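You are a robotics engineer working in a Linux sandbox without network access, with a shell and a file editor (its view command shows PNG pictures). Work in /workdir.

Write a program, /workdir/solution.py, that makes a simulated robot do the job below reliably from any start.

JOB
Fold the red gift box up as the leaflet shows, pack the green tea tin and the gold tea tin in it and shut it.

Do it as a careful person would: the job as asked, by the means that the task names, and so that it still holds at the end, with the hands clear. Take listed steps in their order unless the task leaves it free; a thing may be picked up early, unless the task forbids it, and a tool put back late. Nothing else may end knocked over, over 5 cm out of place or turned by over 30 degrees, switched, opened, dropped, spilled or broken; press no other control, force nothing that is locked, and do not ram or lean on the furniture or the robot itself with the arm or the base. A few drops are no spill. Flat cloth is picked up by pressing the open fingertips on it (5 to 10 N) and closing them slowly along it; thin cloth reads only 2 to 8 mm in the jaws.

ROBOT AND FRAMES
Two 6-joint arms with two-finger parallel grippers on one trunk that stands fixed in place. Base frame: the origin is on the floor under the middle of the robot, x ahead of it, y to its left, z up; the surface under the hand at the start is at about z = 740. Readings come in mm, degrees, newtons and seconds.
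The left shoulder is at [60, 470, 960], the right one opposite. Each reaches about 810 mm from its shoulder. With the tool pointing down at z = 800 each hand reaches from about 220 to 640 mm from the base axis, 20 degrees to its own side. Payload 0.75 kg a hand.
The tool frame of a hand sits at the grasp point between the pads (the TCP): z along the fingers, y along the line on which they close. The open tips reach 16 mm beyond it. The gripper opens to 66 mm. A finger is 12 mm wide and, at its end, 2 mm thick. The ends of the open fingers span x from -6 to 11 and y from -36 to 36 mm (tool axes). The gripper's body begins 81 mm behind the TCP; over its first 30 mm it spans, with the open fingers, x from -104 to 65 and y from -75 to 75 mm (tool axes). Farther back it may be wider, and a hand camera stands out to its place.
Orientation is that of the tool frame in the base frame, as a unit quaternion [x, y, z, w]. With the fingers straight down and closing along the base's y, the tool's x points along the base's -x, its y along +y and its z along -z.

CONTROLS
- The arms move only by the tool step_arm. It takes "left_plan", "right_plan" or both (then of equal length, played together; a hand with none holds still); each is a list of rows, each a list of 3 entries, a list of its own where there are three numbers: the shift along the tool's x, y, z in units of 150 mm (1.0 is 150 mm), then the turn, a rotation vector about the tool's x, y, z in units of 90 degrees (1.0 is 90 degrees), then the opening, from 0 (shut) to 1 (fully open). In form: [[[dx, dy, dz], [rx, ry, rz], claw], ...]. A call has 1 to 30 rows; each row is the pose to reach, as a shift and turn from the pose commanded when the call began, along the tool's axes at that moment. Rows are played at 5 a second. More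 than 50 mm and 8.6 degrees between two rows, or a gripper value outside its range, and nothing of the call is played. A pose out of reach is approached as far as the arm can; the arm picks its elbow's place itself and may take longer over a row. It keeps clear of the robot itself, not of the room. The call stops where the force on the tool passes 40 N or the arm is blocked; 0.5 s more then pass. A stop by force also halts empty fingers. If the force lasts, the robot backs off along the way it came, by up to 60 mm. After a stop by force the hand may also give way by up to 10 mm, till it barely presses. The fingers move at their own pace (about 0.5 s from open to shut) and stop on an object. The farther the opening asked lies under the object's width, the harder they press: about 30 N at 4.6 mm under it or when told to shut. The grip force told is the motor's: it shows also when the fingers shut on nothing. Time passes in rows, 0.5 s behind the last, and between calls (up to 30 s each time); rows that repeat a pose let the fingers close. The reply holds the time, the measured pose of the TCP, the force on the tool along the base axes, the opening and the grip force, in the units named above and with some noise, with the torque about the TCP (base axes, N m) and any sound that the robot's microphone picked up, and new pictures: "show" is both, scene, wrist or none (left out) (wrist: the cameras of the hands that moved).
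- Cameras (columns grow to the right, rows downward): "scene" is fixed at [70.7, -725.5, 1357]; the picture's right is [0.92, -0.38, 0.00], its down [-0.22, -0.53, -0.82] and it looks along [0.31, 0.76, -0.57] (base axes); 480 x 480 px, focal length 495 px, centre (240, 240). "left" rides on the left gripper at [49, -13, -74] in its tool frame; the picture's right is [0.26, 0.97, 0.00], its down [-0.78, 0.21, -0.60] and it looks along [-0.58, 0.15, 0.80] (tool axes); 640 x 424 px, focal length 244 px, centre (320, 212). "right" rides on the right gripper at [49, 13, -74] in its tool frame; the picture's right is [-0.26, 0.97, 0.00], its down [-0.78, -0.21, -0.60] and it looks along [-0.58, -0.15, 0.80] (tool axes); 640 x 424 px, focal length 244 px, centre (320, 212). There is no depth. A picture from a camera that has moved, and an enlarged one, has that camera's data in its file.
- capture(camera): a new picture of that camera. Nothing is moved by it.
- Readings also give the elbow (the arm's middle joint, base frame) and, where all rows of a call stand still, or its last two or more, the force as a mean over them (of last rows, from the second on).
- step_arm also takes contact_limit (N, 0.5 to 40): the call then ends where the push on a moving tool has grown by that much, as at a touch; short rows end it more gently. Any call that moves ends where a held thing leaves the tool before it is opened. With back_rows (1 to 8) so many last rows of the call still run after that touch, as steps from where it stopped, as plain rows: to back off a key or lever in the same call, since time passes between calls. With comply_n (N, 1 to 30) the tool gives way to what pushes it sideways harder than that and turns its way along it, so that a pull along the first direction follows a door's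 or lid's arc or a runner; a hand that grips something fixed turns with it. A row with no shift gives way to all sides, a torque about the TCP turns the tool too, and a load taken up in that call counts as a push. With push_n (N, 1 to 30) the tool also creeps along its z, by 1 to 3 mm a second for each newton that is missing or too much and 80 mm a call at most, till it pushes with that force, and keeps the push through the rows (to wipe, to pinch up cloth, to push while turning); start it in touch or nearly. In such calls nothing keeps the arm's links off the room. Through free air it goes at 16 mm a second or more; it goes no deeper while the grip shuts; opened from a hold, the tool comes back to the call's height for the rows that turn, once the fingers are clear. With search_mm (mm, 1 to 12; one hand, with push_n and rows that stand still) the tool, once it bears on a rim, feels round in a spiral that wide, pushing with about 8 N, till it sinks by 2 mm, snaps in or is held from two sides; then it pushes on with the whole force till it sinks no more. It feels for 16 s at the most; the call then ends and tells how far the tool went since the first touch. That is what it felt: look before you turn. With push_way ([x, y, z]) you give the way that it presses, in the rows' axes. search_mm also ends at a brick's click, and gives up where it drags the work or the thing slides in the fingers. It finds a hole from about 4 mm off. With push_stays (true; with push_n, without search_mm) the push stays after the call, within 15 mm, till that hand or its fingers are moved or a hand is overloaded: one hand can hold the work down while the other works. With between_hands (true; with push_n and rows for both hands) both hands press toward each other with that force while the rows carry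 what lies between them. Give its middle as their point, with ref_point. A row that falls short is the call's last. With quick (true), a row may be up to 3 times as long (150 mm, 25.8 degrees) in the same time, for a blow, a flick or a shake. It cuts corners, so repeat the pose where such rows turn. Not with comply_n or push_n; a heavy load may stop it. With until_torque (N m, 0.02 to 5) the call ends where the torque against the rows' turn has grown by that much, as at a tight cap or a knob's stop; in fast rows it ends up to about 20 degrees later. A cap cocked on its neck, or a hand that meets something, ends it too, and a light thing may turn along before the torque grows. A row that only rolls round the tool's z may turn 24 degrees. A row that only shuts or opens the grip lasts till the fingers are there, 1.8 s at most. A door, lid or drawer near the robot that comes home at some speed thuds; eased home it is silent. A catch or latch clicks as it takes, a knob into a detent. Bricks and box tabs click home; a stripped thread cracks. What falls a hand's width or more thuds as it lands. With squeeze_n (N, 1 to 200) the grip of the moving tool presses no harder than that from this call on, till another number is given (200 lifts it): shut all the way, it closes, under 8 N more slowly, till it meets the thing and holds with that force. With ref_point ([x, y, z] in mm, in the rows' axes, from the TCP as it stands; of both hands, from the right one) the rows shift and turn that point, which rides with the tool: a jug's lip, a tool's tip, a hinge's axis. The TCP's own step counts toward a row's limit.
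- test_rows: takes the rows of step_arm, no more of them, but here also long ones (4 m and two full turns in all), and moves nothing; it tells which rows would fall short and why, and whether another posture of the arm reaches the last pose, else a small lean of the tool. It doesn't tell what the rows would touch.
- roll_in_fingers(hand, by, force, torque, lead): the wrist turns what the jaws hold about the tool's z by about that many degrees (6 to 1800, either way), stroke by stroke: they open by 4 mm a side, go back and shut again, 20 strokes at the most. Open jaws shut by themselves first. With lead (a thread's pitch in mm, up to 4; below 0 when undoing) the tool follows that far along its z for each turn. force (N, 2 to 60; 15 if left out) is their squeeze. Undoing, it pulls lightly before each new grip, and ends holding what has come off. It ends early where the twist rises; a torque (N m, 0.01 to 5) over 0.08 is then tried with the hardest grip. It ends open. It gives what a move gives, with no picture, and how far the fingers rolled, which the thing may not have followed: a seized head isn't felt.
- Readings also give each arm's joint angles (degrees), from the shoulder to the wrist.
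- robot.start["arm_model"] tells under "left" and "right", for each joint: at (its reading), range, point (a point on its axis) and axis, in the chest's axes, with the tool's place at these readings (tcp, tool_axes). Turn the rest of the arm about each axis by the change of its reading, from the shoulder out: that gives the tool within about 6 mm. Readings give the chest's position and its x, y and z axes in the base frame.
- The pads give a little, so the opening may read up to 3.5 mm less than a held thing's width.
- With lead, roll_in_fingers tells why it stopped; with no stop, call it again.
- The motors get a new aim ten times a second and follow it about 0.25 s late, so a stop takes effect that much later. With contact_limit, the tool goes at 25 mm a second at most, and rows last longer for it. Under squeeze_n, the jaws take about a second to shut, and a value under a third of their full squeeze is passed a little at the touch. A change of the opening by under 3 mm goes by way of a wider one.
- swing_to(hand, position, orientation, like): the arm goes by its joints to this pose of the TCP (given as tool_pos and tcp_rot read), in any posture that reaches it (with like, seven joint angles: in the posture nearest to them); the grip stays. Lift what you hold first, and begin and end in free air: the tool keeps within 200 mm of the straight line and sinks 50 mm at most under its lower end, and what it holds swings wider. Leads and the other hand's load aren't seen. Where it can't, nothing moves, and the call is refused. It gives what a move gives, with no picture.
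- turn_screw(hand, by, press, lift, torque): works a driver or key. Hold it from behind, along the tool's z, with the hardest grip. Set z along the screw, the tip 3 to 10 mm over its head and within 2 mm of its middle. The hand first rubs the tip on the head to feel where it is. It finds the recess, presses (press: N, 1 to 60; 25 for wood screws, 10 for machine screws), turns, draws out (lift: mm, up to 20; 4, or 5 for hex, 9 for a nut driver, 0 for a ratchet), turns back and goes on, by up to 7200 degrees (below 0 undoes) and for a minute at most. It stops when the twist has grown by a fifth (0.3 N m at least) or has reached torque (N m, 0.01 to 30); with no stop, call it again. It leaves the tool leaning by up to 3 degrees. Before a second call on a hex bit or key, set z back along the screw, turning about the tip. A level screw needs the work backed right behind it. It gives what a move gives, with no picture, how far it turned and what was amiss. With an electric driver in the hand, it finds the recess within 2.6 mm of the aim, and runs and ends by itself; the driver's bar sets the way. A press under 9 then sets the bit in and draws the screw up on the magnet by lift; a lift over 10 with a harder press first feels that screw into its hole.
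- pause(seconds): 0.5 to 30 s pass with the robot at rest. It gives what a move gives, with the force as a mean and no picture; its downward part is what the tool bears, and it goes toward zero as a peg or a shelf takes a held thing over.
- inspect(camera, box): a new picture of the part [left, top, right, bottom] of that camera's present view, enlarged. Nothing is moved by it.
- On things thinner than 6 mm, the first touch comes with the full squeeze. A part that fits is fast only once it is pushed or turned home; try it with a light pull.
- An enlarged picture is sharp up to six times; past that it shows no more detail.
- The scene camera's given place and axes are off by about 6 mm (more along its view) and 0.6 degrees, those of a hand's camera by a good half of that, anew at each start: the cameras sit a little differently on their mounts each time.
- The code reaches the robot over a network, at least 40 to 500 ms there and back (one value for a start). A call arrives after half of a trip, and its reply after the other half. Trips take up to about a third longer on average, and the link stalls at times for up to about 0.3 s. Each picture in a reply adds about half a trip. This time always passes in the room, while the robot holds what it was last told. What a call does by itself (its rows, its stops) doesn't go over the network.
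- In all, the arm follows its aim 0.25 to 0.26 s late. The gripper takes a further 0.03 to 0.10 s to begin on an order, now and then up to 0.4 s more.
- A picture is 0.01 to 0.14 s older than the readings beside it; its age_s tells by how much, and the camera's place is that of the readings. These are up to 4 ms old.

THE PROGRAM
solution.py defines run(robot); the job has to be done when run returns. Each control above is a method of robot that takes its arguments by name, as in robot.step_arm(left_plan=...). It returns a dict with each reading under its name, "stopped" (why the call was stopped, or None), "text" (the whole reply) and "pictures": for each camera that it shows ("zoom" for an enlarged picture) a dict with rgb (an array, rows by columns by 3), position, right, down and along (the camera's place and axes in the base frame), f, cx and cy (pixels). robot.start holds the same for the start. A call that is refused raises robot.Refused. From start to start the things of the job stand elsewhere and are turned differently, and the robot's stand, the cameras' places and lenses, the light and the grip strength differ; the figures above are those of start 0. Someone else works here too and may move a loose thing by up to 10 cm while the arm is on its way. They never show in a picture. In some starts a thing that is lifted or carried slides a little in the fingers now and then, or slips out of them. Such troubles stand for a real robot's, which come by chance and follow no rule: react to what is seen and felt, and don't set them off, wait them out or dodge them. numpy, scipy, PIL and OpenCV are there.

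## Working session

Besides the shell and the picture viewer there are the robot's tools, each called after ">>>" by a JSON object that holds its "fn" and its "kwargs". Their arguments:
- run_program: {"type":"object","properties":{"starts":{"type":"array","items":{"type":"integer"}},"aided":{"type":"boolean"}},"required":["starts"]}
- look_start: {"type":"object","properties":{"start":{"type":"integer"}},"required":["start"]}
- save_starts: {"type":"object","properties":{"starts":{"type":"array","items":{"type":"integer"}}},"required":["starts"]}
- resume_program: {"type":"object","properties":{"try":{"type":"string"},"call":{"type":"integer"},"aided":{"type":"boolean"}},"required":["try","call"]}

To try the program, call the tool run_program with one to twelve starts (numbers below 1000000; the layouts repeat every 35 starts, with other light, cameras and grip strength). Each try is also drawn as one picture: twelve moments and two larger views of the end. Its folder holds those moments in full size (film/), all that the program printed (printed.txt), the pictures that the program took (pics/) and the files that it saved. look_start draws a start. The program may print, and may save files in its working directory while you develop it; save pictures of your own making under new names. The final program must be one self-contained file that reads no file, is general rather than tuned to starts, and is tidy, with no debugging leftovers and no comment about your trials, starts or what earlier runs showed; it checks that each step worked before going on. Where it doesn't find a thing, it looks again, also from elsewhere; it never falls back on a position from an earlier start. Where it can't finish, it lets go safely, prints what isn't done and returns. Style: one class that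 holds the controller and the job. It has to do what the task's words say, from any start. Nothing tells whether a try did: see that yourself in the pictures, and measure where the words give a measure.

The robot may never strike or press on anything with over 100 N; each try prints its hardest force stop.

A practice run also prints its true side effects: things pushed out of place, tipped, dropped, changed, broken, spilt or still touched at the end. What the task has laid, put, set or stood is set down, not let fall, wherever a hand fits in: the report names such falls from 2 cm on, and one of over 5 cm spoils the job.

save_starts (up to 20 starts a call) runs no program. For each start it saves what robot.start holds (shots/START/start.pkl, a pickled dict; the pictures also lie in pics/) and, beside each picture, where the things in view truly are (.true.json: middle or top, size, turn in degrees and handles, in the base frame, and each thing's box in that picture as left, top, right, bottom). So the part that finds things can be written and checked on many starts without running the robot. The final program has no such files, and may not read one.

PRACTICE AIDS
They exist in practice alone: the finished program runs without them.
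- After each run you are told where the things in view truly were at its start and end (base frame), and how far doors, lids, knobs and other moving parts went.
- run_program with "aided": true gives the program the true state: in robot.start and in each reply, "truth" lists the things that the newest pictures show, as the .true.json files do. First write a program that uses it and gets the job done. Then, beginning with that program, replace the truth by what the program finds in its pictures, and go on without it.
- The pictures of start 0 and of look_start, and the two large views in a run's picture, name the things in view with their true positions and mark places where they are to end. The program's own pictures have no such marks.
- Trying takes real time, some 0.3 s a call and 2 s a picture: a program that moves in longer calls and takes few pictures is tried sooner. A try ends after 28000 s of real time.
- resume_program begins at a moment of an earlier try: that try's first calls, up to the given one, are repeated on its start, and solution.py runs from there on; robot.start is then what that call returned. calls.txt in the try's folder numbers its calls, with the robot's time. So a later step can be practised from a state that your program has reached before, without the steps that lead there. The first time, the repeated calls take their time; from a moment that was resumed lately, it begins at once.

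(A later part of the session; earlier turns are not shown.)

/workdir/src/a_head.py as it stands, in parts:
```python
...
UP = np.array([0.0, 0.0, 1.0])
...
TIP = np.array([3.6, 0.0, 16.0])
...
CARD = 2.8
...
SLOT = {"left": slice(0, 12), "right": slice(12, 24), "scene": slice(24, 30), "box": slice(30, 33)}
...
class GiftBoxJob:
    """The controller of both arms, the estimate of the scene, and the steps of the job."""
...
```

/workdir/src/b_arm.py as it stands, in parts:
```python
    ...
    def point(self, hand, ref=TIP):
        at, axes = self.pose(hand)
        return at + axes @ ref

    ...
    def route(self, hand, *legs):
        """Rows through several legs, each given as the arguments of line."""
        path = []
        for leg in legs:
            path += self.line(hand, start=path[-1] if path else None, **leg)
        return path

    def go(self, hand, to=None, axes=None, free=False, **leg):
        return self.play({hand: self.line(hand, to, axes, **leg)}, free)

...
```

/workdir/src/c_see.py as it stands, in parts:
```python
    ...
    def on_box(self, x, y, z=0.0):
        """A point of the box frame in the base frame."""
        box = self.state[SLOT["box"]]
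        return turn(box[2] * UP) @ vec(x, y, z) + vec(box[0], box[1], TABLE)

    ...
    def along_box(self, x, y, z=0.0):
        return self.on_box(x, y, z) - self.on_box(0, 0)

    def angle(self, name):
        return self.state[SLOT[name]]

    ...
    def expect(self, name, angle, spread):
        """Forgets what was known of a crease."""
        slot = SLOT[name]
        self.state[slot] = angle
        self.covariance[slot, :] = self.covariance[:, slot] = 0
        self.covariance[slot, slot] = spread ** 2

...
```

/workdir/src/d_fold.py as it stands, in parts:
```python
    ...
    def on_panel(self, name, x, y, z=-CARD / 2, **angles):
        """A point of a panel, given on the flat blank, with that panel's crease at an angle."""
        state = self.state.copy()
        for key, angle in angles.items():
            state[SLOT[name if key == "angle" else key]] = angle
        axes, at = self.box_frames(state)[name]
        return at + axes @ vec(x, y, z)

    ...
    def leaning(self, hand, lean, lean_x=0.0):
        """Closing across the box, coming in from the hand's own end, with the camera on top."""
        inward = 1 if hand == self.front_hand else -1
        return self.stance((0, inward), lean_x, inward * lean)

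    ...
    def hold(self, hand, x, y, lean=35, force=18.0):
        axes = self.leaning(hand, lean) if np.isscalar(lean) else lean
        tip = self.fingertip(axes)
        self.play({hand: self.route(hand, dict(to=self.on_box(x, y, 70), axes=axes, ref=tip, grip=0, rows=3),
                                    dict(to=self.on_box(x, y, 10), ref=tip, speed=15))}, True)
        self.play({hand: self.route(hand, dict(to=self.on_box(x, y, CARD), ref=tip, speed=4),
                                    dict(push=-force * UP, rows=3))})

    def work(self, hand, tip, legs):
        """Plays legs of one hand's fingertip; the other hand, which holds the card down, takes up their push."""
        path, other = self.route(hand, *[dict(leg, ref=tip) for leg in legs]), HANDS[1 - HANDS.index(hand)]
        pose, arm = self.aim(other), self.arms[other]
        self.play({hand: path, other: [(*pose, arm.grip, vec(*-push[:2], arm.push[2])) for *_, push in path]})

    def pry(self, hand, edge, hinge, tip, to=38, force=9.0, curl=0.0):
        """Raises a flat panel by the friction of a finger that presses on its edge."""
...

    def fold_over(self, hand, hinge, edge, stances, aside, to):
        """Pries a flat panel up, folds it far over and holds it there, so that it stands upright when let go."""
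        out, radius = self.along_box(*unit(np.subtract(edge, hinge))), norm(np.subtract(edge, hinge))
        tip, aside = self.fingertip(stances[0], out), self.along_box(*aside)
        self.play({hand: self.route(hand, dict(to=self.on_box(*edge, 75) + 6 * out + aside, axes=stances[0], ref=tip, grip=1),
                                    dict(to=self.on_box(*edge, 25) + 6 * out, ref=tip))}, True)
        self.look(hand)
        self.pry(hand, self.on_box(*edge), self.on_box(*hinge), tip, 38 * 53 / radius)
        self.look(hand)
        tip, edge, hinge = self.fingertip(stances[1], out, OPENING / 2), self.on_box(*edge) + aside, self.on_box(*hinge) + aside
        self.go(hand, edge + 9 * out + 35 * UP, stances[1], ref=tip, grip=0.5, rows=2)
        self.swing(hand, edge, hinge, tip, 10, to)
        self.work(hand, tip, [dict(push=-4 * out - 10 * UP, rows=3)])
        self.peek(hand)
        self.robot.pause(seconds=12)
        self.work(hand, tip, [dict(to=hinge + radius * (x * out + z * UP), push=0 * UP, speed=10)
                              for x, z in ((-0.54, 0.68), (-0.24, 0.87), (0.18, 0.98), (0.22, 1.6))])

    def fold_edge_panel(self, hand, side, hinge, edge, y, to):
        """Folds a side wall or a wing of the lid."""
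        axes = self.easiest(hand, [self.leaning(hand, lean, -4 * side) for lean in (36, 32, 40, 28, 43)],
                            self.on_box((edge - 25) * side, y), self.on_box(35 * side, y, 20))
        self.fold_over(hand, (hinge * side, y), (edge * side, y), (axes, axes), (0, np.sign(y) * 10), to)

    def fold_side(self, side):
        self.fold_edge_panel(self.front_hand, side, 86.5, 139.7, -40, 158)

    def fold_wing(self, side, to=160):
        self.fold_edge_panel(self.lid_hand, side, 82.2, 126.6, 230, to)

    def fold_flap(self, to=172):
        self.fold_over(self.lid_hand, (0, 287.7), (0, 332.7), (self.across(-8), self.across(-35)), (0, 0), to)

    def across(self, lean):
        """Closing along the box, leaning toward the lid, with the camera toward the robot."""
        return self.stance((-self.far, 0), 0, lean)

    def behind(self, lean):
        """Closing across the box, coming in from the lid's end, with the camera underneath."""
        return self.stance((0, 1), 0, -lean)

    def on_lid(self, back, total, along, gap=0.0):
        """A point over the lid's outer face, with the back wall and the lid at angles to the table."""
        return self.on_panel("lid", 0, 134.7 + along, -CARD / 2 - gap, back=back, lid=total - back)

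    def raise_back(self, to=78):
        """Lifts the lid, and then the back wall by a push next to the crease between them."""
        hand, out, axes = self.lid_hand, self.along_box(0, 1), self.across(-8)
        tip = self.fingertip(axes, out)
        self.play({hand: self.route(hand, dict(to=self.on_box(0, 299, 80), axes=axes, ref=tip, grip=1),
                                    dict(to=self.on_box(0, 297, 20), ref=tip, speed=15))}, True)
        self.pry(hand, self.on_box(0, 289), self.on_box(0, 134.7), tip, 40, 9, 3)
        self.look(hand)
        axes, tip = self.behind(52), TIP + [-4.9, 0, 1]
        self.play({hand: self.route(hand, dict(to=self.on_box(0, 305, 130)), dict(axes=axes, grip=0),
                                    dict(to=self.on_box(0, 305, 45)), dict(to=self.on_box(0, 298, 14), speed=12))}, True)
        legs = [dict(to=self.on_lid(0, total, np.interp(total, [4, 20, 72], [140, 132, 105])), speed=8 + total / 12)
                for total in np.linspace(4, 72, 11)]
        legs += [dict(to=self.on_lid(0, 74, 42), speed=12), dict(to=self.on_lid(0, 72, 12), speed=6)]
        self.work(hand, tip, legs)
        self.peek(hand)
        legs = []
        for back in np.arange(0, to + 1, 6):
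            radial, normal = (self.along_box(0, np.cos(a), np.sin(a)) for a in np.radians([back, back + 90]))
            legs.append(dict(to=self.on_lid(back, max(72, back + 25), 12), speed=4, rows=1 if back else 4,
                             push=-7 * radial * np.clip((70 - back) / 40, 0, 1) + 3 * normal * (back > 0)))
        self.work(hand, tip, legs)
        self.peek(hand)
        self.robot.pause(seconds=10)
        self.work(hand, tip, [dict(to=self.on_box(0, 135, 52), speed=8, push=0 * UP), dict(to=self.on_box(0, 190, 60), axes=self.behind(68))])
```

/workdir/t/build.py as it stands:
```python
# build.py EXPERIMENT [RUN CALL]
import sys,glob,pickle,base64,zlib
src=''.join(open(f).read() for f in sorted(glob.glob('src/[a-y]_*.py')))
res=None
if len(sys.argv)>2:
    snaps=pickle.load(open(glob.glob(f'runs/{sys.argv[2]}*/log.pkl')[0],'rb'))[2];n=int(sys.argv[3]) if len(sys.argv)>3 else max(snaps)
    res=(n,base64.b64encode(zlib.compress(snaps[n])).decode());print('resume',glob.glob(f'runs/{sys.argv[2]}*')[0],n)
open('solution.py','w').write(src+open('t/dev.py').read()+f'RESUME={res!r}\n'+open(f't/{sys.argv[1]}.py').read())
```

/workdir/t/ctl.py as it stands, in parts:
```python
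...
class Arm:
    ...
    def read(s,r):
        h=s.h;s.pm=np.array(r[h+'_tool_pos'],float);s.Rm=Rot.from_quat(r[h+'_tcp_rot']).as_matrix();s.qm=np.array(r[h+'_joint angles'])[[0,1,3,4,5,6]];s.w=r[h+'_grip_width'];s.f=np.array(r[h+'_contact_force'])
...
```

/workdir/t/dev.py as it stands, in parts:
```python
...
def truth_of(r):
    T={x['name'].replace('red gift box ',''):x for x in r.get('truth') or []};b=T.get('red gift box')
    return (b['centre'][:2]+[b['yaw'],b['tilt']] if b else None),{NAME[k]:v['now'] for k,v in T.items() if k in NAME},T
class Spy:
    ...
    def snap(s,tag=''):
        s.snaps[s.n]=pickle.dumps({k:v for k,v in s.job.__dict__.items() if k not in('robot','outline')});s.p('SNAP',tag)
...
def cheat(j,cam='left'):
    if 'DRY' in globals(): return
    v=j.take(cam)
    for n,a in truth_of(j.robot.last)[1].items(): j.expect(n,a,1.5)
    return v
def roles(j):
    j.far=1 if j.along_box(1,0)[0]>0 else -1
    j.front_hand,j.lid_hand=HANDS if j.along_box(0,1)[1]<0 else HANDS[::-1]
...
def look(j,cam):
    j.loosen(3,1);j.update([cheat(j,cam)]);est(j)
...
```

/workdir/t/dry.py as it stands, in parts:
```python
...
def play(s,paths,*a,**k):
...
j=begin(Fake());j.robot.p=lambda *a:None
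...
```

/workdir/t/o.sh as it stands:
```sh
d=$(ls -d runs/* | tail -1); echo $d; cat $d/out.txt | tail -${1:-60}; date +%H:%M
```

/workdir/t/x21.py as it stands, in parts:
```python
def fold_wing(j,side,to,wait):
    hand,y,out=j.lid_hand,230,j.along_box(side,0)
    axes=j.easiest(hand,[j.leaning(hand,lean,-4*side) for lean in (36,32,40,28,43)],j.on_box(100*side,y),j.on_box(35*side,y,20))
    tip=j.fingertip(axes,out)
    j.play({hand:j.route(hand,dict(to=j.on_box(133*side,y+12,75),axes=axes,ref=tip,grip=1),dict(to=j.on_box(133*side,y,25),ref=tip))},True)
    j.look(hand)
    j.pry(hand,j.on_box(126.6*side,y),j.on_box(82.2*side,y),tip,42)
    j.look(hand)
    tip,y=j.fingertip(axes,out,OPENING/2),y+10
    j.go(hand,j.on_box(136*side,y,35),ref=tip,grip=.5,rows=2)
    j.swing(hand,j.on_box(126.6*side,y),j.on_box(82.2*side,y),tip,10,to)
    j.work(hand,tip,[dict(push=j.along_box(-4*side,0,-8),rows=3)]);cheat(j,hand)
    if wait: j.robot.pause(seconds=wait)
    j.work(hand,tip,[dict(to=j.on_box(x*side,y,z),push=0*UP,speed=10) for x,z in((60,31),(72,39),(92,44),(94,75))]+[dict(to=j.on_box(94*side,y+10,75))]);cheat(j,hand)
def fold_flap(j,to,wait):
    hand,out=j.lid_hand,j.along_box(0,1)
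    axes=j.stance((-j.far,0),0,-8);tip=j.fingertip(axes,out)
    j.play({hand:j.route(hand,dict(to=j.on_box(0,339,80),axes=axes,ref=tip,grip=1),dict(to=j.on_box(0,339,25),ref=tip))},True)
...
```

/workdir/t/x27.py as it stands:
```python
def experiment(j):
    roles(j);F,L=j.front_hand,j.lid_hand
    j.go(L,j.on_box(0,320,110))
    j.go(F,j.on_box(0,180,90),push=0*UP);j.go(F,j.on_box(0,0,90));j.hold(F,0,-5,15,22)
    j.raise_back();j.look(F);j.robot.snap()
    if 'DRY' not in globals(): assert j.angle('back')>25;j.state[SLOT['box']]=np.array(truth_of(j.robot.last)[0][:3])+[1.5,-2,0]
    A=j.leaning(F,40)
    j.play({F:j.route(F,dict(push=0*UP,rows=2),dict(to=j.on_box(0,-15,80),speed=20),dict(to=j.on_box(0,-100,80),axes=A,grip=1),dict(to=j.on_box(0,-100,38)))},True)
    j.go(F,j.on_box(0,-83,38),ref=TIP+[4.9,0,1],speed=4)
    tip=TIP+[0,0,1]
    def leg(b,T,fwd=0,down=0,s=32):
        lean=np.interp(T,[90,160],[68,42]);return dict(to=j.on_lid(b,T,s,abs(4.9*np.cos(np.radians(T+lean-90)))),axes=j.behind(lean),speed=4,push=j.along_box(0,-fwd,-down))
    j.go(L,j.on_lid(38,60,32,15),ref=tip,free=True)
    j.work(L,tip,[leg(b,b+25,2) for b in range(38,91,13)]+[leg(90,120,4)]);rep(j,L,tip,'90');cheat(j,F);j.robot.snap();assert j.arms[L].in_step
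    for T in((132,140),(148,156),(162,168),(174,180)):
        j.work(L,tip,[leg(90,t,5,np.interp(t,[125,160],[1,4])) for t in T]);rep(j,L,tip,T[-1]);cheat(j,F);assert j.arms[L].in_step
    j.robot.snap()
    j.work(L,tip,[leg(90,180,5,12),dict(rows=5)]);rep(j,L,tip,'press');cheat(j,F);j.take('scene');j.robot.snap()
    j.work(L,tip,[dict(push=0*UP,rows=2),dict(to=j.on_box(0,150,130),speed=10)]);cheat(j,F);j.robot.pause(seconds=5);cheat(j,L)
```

```bash
cd /workdir && sh t/o.sh | sed 's/ front=90 top=83 inner=96//'
```

```text
runs/047_start4
[155]    T [395.0, 140.0, 180.0, 0] s+=91 s-=91 be+=94 be-=90 front=90 top=83 lid=7 w+=101 w-=103 flap=103
[155]    E [397.6 138.6 179.5] s+=91 s-=92 fe+=90 fe-=92 be+=94 be-=90 lid=6 w+=101 w-=104 flap=102
[159]    T [398.0, 145.0, -178.0, 0] s+=91 s-=91 be+=94 be-=90 front=90 top=83 back=3 lid=55 w+=101 w-=103 flap=103
[161]    T [398.0, 145.0, -178.0, 0] s+=91 s-=91 be+=94 be-=90 front=90 top=83 back=84 lid=-24 w+=101 w-=103 flap=103
[164]    T [398.0, 145.0, -178.0, 0] s+=91 s-=91 fe-=90 be+=94 be-=90 back=39 w+=101 w-=103
[164]    E [398.1 138.6 179.6] s+=91 s-=91 fe+=90 fe-=90 be+=94 be-=90 back=39 w+=101 w-=103 flap=103
[164] SNAP 
[168] 90 tip [-11.1  73.9  84.1] miss [-11.1   6.9   1. ] other [-3.6 -2.1 -2.2] F [ 9.  23.1  8. ] w 0.1
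[169]    T [407.0, 143.0, -177.0, 12] s+=91 s-=91 be+=99 be-=99 back=91 w+=101 w-=103
[169] SNAP 
[170] 140 tip [-18.9  73.8  71.1] miss [-18.9  15.3  -5.6] other [-5.7 -5.6 -3.3] F [ 8.  26.9  7.8] w 0.1
[171]    T [414.0, 149.0, -176.0, 7] s+=91 s-=91 be+=113 be-=113 back=91 lid=1 w+=101 w-=103
[172] 156 tip [-22.2  75.4  57.4] miss [-22.2  21.8 -12.9] other [-6.3 -7.3 -3.6] F [10.7 32.7  6.3] w 0.1
[173]    T [416.0, 153.0, -176.0, 2] s+=91 s-=91 be+=114 be-=114 back=91 lid=1 w+=101 w-=103
[174] 168 tip [-23.3  75.5  51. ] miss [-23.4  24.4 -14. ] other [-6.6 -8.  -3.9] F [12.8 36.5  7.7] w 0.1
[175]    T [417.0, 155.0, -175.0, 0] s+=91 s-=91 be+=115 be-=115 back=91 lid=2 w+=101 w-=103
[176]   > stops so far: 1, the hardest at 40 N
[176]   > stopped in row 2 (right hand): the force on the tool passed its limit at 40 N (the readings are from after the stop); the commanded pose is now the measured one
[176] 180 tip [-25.7  74.3  51.1] miss [-0. -0. -0.] other [-0.  0. -0.] F [-6.3 -6.1  0.7] w 0.1
[177]    T [420.0, 157.0, -175.0, 0] s+=91 s-=91 be+=98 be-=98 back=91 lid=2 w+=101 w-=103
[177] Traceback (most recent call last):
  File "solution.py", line 788, in run
    try: experiment(j)
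         ~~~~~~~~~~^^^
  File "solution.py", line 848, in experiment
    j.work(L,tip,[leg(90,t,5,np.interp(t,[125,160],[1,4])) for t in T]);rep(j,L,tip,T[-1]);cheat(j,F);assert j.arms[L].in_step
                                                                                                             ^^^^^^^^^^^^^^^^^
AssertionError

[177] SNAP end
19:48
```

```bash
cd /workdir && python3 - <<'EOF'
s=open('src/d_fold.py').read()
s=s.replace("legs += [dict(to=self.on_lid(0, 74, 42), speed=12), dict(to=self.on_lid(0, 72, 12), speed=6)]","legs += [dict(to=self.on_lid(0, 78, 40), speed=10)]")
s=s.replace("self.on_lid(back, max(72, back + 25), 12), speed=4, rows=1 if back else 4,\n                             push=-7 * radial * np.clip((70 - back) / 40, 0, 1) + 3 * normal * (back > 0)))","self.on_lid(back, max(78, back + 30), 40), speed=5, push=2 * normal))")
s=s.replace("dict(to=self.on_box(0, 135, 52), speed=8, push=0 * UP), dict(to=self.on_box(0, 190, 60), axes=self.behind(68))","dict(to=self.on_lid(35, 62, 40), speed=8, push=0 * UP, axes=self.behind(68)), dict(to=self.on_box(0, 200, 65))")
s=s.replace("        self.pry(hand, self.on_box(0, 289)","        self.peek(hand)\n        self.pry(hand, self.on_box(0, 289)")
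open('src/d_fold.py','w').write(s)
s=open('t/x27.py').read()
s=s.replace("s=32","s=40").replace("j.on_lid(38,60,32,15)","j.on_lid(38,60,40,15)").replace("j.hold(F,0,-5,15,22)","cheat(j,F);j.hold(F,0,-5,15,22);cheat(j,F)").replace("leg(b,b+25,2)","leg(b,b+28,2)")
open('t/x27.py','w').write(s)
EOF
python3 t/build.py x27 044 146; python3 t/dry.py | grep -v "lid\|wing\|flap"
```

```text
resume runs/044_start4 146
dry ok 21 calls 72.6 s
```

>>> {"fn": "resume_program", "kwargs": {"try": "044_start4", "call": 146, "aided": true}}

```text
start 4: the program ran to its end; ended at 474 s after 40 calls; force stops 0; side effects: none; picture: runs/048_start4/film.png
truly, at the start (base frame, mm): red gift box middle [423.0, 35.0, 741.0], turned 180.0 degrees; green tea tin middle [471.0, 379.0, 750.0], turned 92.0 degrees; red gift box inside top [423.0, 33.0, 743.0], turned 180.0 degrees; gold tea tin middle [509.0, -359.0, 750.0], turned -59.0 degrees; red gift box right back ear middle [310.0, -73.0, 741.0], turned to 0.0 degrees (shut 90.0, open 0.0); red gift box wall top middle [423.0, 173.0, 741.0], turned to -0.0 degrees (shut 90.0, open 0.0); red gift box inner wall middle [424.0, 202.0, 741.0], turned to -0.0 degrees (shut 90.0, open 0.0); red gift box right lid wing middle [320.0, -180.0, 741.0], turned to 0.0 degrees (shut 90.0, open 0.0); red gift box front wall middle [423.0, 143.0, 741.0], turned to -0.0 degrees (shut 90.0, open 0.0); red gift box right front ear middle [310.0, 142.0, 741.0], turned to -0.0 degrees (shut 90.0, open 0.0); red gift box back wall middle [423.0, -74.0, 741.0], turned to -0.0 degrees (shut 90.0, open 0.0); red gift box lid middle [423.0, -177.0, 741.0], turned to 0.0 degrees (shut 90.0, open 0.0); red gift box right side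 middle [310.0, 35.0, 741.0], turned to -0.0 degrees (shut 90.0, open 0.0); red gift box left front ear middle [536.0, 142.0, 741.0], turned to -0.0 degrees (shut 90.0, open 0.0); red gift box lid flap middle [422.0, -275.0, 741.0], turned to 0.0 degrees (shut 90.0, open 0.0); red gift box left lid wing middle [525.0, -180.0, 741.0], turned to 0.0 degrees (shut 90.0, open 0.0)
truly, at the end (base frame, mm): red gift box middle [402.0, 132.0, 741.0], turned -179.0 degrees; green tea tin middle [471.0, 379.0, 750.0], turned 92.0 degrees; red gift box inside top [402.0, 130.0, 743.0], turned -179.0 degrees; gold tea tin middle [509.0, -359.0, 750.0], turned -59.0 degrees; red gift box front wall middle [400.0, 213.0, 768.0], turned to 89.5 degrees (shut 90.0, open 0.0); red gift box wall top middle [400.0, 210.0, 795.0], turned to 82.9 degrees (shut 90.0, open 0.0); red gift box inner wall middle [400.0, 206.0, 769.0], turned to 96.3 degrees (shut 90.0, open 0.0); red gift box lid middle [404.0, 39.0, 857.0], turned to 54.3 degrees (shut 90.0, open 0.0); red gift box lid flap middle [403.0, 80.0, 920.0], turned to 101.9 degrees (shut 90.0, open 0.0); red gift box right lid wing middle [325.0, 57.0, 854.0], turned to 100.7 degrees (shut 90.0, open 0.0); red gift box left lid wing middle [481.0, 61.0, 854.0], turned to 103.1 degrees (shut 90.0, open 0.0); red gift box back wall middle [404.0, 34.0, 763.0], turned to 52.0 degrees (shut 90.0, open 0.0); red gift box right side middle [316.0, 129.0, 768.0], turned to 91.2 degrees (shut 90.0, open 0.0); red gift box left side middle [487.0, 134.0, 768.0], turned to 91.2 degrees (shut 90.0, open 0.0); red gift box right back ear middle [347.0, 52.0, 767.0], turned to 89.1 degrees (shut 90.0, open 0.0); red gift box left back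 ear middle [460.0, 54.0, 767.0], turned to 89.3 degrees (shut 90.0, open 0.0)
truly, parts that move: red gift box right back ear turns from 90 (shut) to 0 (open) degrees: 0 at the start, 0 to 94.1 on the way, 89.1 at the end; red gift box wall top turns from 90 (shut) to 0 (open) degrees: -0 at the start, -0 to 82.9 on the way, 82.9 at the end; red gift box inner wall turns from 90 (shut) to 0 (open) degrees: -0 at the start, -0 to 96.3 on the way, 96.3 at the end; red gift box right lid wing turns from 90 (shut) to 0 (open) degrees: 0 at the start, 0 to 100.9 on the way, 100.7 at the end; red gift box front wall turns from 90 (shut) to 0 (open) degrees: -0 at the start, -0 to 90.5 on the way, 89.5 at the end; red gift box right front ear turns from 90 (shut) to 0 (open) degrees: -0 at the start, -0 to -0 on the way, -0 at the end; red gift box back wall turns from 90 (shut) to 0 (open) degrees: -0 at the start, -0.1 to 90.6 on the way, 52 at the end; red gift box lid turns from 90 (shut) to 0 (open) degrees: 0 at the start, 0 to 92.4 on the way, 54.3 at the end
```

```bash
cd /workdir && sh t/o.sh | sed 's/ front=90 top=83//;s/ inner=96//'
```

```text
runs/048_start4
[150]    T [395.0, 141.0, 180.0, 0] s+=91 s-=91 be+=94 be-=90 w+=101 w-=103 flap=104
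[153]    T [395.0, 141.0, 180.0, 0] s+=91 s-=91 fe-=90 be+=94 be-=90 w-=103 flap=104
[155]    T [395.0, 141.0, 180.0, 0] s+=91 s-=91 fe-=90 be+=94 be-=90 w+=101 w-=103 flap=104
[158]    T [396.0, 140.0, 180.0, 0] s+=91 s-=91 fe-=90 be+=94 be-=90 lid=7 w-=103 flap=104
[158]    E [398.2 138.2 179.6] s+=91 s-=92 fe+=90 fe-=90 be+=94 be-=90 lid=6 w+=101 w-=104 flap=102
[161]    T [397.0, 142.0, -179.0, 0] s+=91 s-=91 fe-=90 be+=94 be-=90 back=17 lid=41 w+=101 w-=103
[163]    T [397.0, 142.0, -179.0, 0] s+=91 s-=91 fe-=90 be+=94 be-=90 back=76 lid=34 w+=101 w-=103
[166]    T [398.0, 142.0, -179.0, 0] s+=91 s-=91 fe-=90 be+=94 be-=90 back=36 lid=18 w+=101 w-=103
[166]    E [398.5 138.2 179.6] s+=91 s-=91 fe+=90 fe-=90 be+=94 be-=90 back=36 lid=18 w+=101 w-=103 flap=102
[166] SNAP 
[170] 90 tip [-1.1 63.9 89.5] miss [-1.1  0.8 -0.5] other [-1.3  3.7 -0.8] F [ 6.9 12.7  5.2] w 0.0
[171]    T [400.0, 137.0, -179.0, 4] s+=91 s-=91 be+=94 be-=92 back=91 lid=37 w+=101 w-=103
[171] SNAP 
[172] 140 tip [-0.8 52.7 79.3] miss [-0.8  0.3 -2.6] other [-1.   4.2 -0.9] F [ 8.7 13.6  4.5] w 0.0
[173]    T [400.0, 138.0, -179.0, 0] s+=91 s-=91 be+=94 be-=94 back=91 lid=56 w+=101 w-=103
[174] 156 tip [ 0.2 46.4 71.3] miss [ 0.2  0.1 -2.2] other [-0.9  4.5 -0.8] F [ 8.8 14.7  4.6] w 0.0
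[175]    T [399.0, 138.0, -179.0, 0] s+=91 s-=91 be+=94 be-=94 back=91 lid=73 w+=101 w-=103 flap=103
[176] 168 tip [ 1.  42.5 63.3] miss [ 0.9 -0.8 -3.3] other [-0.9  4.7 -0.8] F [ 7.8 14.5  5.7] w 0.0
[177]    T [399.0, 137.0, -179.0, 0] s+=91 s-=91 be+=94 be-=94 back=91 lid=85 w+=101 w-=103 flap=103
[178] 180 tip [ 1.6 40.4 58. ] miss [ 1.5 -1.2 -1.2] other [-0.7  5.4 -0.5] F [ 9.4 13.4  8.4] w 0.0
[179]    T [399.0, 137.0, -179.0, 0] s+=91 s-=91 be+=94 be-=94 back=91 lid=92 w+=101 w-=103
[179] SNAP 
[180] press tip [ 1.3 40.  57.6] miss [ 1.3 -1.6 -1.6] other [-0.8  5.6 -0.5] F [ 7.  13.2 13.8] w 0.0
[181]    T [399.0, 137.0, -179.0, 0] s+=91 s-=91 be+=94 be-=94 back=91 lid=92 w+=101 w-=103
[182]    T [399.0, 137.0, -179.0, 0] s+=91 s-=91 back=91 lid=92 w+=101 w-=103
[182] SNAP 
[184]    T [402.0, 132.0, -179.0, 0] s+=91 s-=91 back=52 lid=54 w+=101 w-=103
[186]    T [402.0, 132.0, -179.0, 0] s+=91 s-=91 back=52 lid=54 w+=101 w-=103
[186] SNAP end
19:52
```

```bash
cd /workdir
python3 - <<'EOF'
s=open('src/d_fold.py').read()
s=s.replace("stances, aside, to):","stances, aside, to, wait):")
s=s.replace('''        self.work(hand, tip, [dict(push=-4 * out - 10 * UP, rows=3)])
        self.peek(hand)
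        self.robot.pause(seconds=12)
''','''        if wait:
            self.work(hand, tip, [dict(push=-4 * out - 10 * UP, rows=3)])
            self.robot.pause(seconds=wait)
        self.peek(hand)
''')
s=s.replace("for x, z in ((-0.54, 0.68), (-0.24, 0.87), (0.18, 0.98), (0.22, 1.6))])","for x, z in ((-0.54, 0.68), (-0.24, 0.87), (0.18, 0.98), (0.22, 1.6)) if wait]\n                  or [dict(to=edge + 33 * UP, push=0 * UP, speed=10), dict(to=edge + 75 * UP)])")
s=s.replace("hinge, edge, y, to):","hinge, edge, y, to, wait):").replace("(0, np.sign(y) * 10), to)","(0, np.sign(y) * 10), to, wait)").replace("-40, 158)","-40, 158, 12)")
s=s.replace("def fold_wing(self, side, to=160):","def fold_wing(self, side, to=170, wait=2):").replace("230, to)","230, to, wait)").replace("to=172):","to=118):").replace("(0, 0), to)","(0, 0), to, 0)")
s=s.replace("dict(to=self.on_box(0, 299, 80), axes=axes, ref=tip, grip=1)","dict(to=self.on_box(0, 326, 80), axes=axes, ref=tip, grip=1)").replace("dict(to=self.on_box(0, 297, 20), ref=tip, speed=15))}, True)\n        self.peek(hand)","dict(to=self.on_box(0, 324, 10), ref=tip, speed=15))}, True)")
s=s.replace("hand, out, axes = self.lid_hand, self.along_box(0, 1), self.across(-8)","hand, out, axes = self.lid_hand, self.along_box(0, 1), self.across(-15)")
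s=s.replace("dict(to=self.on_box(0, 305, 130)), dict(axes=axes, grip=0),","dict(to=self.on_box(0, 325, 140)), dict(axes=axes, grip=0),").replace("dict(to=self.on_box(0, 305, 45)), dict(to=self.on_box(0, 298, 14), speed=12))","dict(to=self.on_box(0, 325, 45)), dict(to=self.on_box(0, 305, 12), speed=12))")
s=s.replace("max(78, back + 30)","max(78, back + 30)")
s+='''
    def shut_lid(self):
        front, rear, tip = self.front_hand, self.lid_hand, TIP + [0, 0, 1]
        self.play({front: self.route(front, dict(to=self.on_box(0, -100, 90), axes=self.leaning(front, 40), grip=1),
                                     dict(to=self.on_box(0, -100, 40)))}, True)
        self.go(front, self.on_box(0, -83, 40), ref=TIP + [4.9, 0, 1], speed=4)

        def push_lid(back, total, along=45):
            lean = np.interp(total, [90, 160], [68, 42])
            return dict(to=self.on_lid(back, total, along, abs(4.9 * np.sin(np.radians(total + lean)))), speed=5,
                        axes=self.behind(lean), push=self.along_box(0, -2))

        self.go(rear, self.on_lid(36, 55, 45, 15), self.behind(68), ref=tip, grip=0, free=True)
        self.work(rear, tip, [push_lid(back, back + 28) for back in range(38, 91, 13)]
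                  + [push_lid(90, total, 55) for total in (128, 138, 148)])
        self.peek(front)
        axes = self.across(50)
        self.play({front: self.route(front, dict(to=self.on_box(0, -115, 45), push=0 * UP, speed=12),
                                     dict(to=self.on_box(0, -125, 125), axes=axes, grip=0))}, True)
        self.look(front)
        self.robot.snap()
        total = self.angle("back") + self.angle("lid")

        def push_flap(total, flap, force=0.0, gap=0.0):
            return dict(to=self.on_panel("flap", 0, 287.7 + 25, -CARD / 2 - 1 - gap, back=90, lid=total - 90, flap=flap),
                        speed=4, push=self.along_box(0, force))

        self.play({front: self.route(front, *[dict(leg, ref=tip) for leg in (
            dict(push_flap(total, 60, gap=12), speed=12), push_flap(total, 62), push_flap(total + 3, 70))])})
        self.peek(front)
        self.play({rear: self.route(rear, dict(to=self.point(rear) + self.along_box(0, 15, 12), push=0 * UP, speed=10),
                                    dict(to=self.on_box(0, 102, 75), speed=15), dict(to=self.on_box(0, 98, 40), speed=15),
                                    dict(to=self.on_box(0, 83, 44), ref=TIP + [-4.9, 0, 1], speed=4))})
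        self.peek(front)
        self.work(front, tip, [push_flap(total + 3, 85, 3), push_flap(155, 100, 4), push_flap(157, 110, 5)])
        self.peek(front)
        self.work(front, tip, [push_flap(163, 110, 5), push_flap(168.5, 108, 5)])
        self.peek(front)
        self.robot.snap()
        self.work(front, tip, [dict(to=self.on_box(0, -92, 66), push=0 * UP, speed=6), dict(to=self.on_box(0, -92, 110))])
        self.peek(front)
        self.play({front: self.route(front, dict(to=self.on_box(0, -45, 110)), dict(to=self.on_box(0, -48, 56), speed=5),
                                     dict(push=-8 * UP, rows=3))})
        self.peek(front)
        self.robot.pause(seconds=12)
        self.play({front: self.route(front, dict(push=0 * UP, rows=3), dict(to=self.on_box(0, -55, 75), speed=5),
                                     dict(to=self.on_box(0, -90, 140))),
                   rear: self.route(rear, dict(rows=8), dict(to=self.on_box(0, 100, 50), speed=5), dict(to=self.on_box(0, 140, 140)))})
        self.peek(front)
'''
open('src/d_fold.py','w').write(s)
EOF
cat > t/x28.py <<'EOF'
def true_box(j):
    if 'DRY' not in globals(): j.state[SLOT['box']]=np.array(truth_of(j.robot.last)[0][:3])+[1.5,-2,0]
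def look2(j,cam): cheat(j,cam);true_box(j)
GiftBoxJob.look=look2
def experiment(j):
    roles(j);F,L=j.front_hand,j.lid_hand
    j.go(L,j.on_box(0,300,110))
    H=j.across(33);j.go(F,j.on_box(0,100,110),H,grip=0)
    j.hold(F,0,220,H)
    for s in(j.far,-j.far): j.fold_wing(s)
    j.go(L,j.on_box(0,320,90))
    j.go(F,j.on_box(0,220,20),push=0*UP,rows=3);j.hold(F,0,190,j.across(20))
    j.fold_flap();j.look(L);j.robot.snap()
    j.go(L,j.on_box(0,330,110))
    j.go(F,j.on_box(0,190,90),push=0*UP);j.go(F,j.on_box(0,0,90));j.hold(F,0,-5,15,22)
    j.raise_back();j.look(F);j.robot.snap()
    assert 'DRY' in globals() or j.angle('back')>25
    j.play({F:j.route(F,dict(push=0*UP,rows=2),dict(to=j.on_box(0,-15,90),speed=20))})
    if 'DRY' in globals(): j.expect('back',90,1);j.expect('lid',60,1)
    j.shut_lid();j.robot.pause(seconds=20);cheat(j,L)
EOF
python3 t/build.py x28 038 104; python3 t/dry.py | grep -v "lid \|wing[+-]\|flap "
```

```text
resume runs/038_start4 104
['swing:647', 'fold_over:693'] q5=39 el=57 {'hands': 1}
['fold_over:695', 'fold_edge_panel:706'] q5=39 el=57 {'hands': 2}
['fold_over:698', 'fold_edge_panel:706'] q5=40 el=57 {'hands': 3}
['fold_over:686', 'fold_edge_panel:706', 'fold_wing:712'] q5=20 el=92 {'hands': 6}
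['swing:647', 'fold_over:693'] q5=20 el=57 {'hands': 1}
['fold_over:698', 'fold_edge_panel:706'] q5=23 el=57 {'hands': 2}
['pry:633', 'fold_over:689'] q5=40 el=51 {'hands': -6}
dry ok 49 calls 170.8 s
```

```bash
cd /workdir && ls src t runs | head -150 && wc -l src/*.py t/dev.py
```

```text
runs:
002_start7
004_start9
005_start4
006_start4
007_start4
007_start5
008_start4
009_start4
010_start4
011_start4
012_start4
013_start4
014_start4
015_start4
016_start4
017_start4
018_start4
019_start4
020_start4
021_start4
022_start4
023_start4
024_start4
025_start4
026_start4
027_start4
028_start4
029_start4
030_start4
031_start4
032_start4
033_start4
034_start4
035_start4
036_start4
037_start4
038_start4
039_start4
040_start4
041_start4
042_start4
043_start4
044_start4
045_start4
046_start4
047_start4
048_start4

src:
a_head.py
b_arm.py
c_see.py
d_fold.py

t:
a.py
avg.npy
base.py
build.py
cal.pkl
cal.py
cal2.py
ctl.py
dev.py
dry.py
e1.py
e2.py
e3.py
geo.py
hand.py
kin.py
lib.py
m.png
mont.py
o.sh
plot.py
poses.pkl
q.py
r1.py
truth0.pkl
v.py
vis.py
w.py
x1.py
x10.py
x11.py
x12.py
x13.py
x14.py
x15.py
x16.py
x17.py
x18.py
x19.py
x2.py
x20.py
x21.py
x22.py
x23.py
x24.py
x25.py
x26.py
x27.py
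x28.py
x3.py
x4.py
x5.py
x5b.py
x6.py
x7.py
x8.py
x9.py
  135 src/a_head.py
  171 src/b_arm.py
  275 src/c_see.py
  220 src/d_fold.py
   80 t/dev.py
  881 total
```

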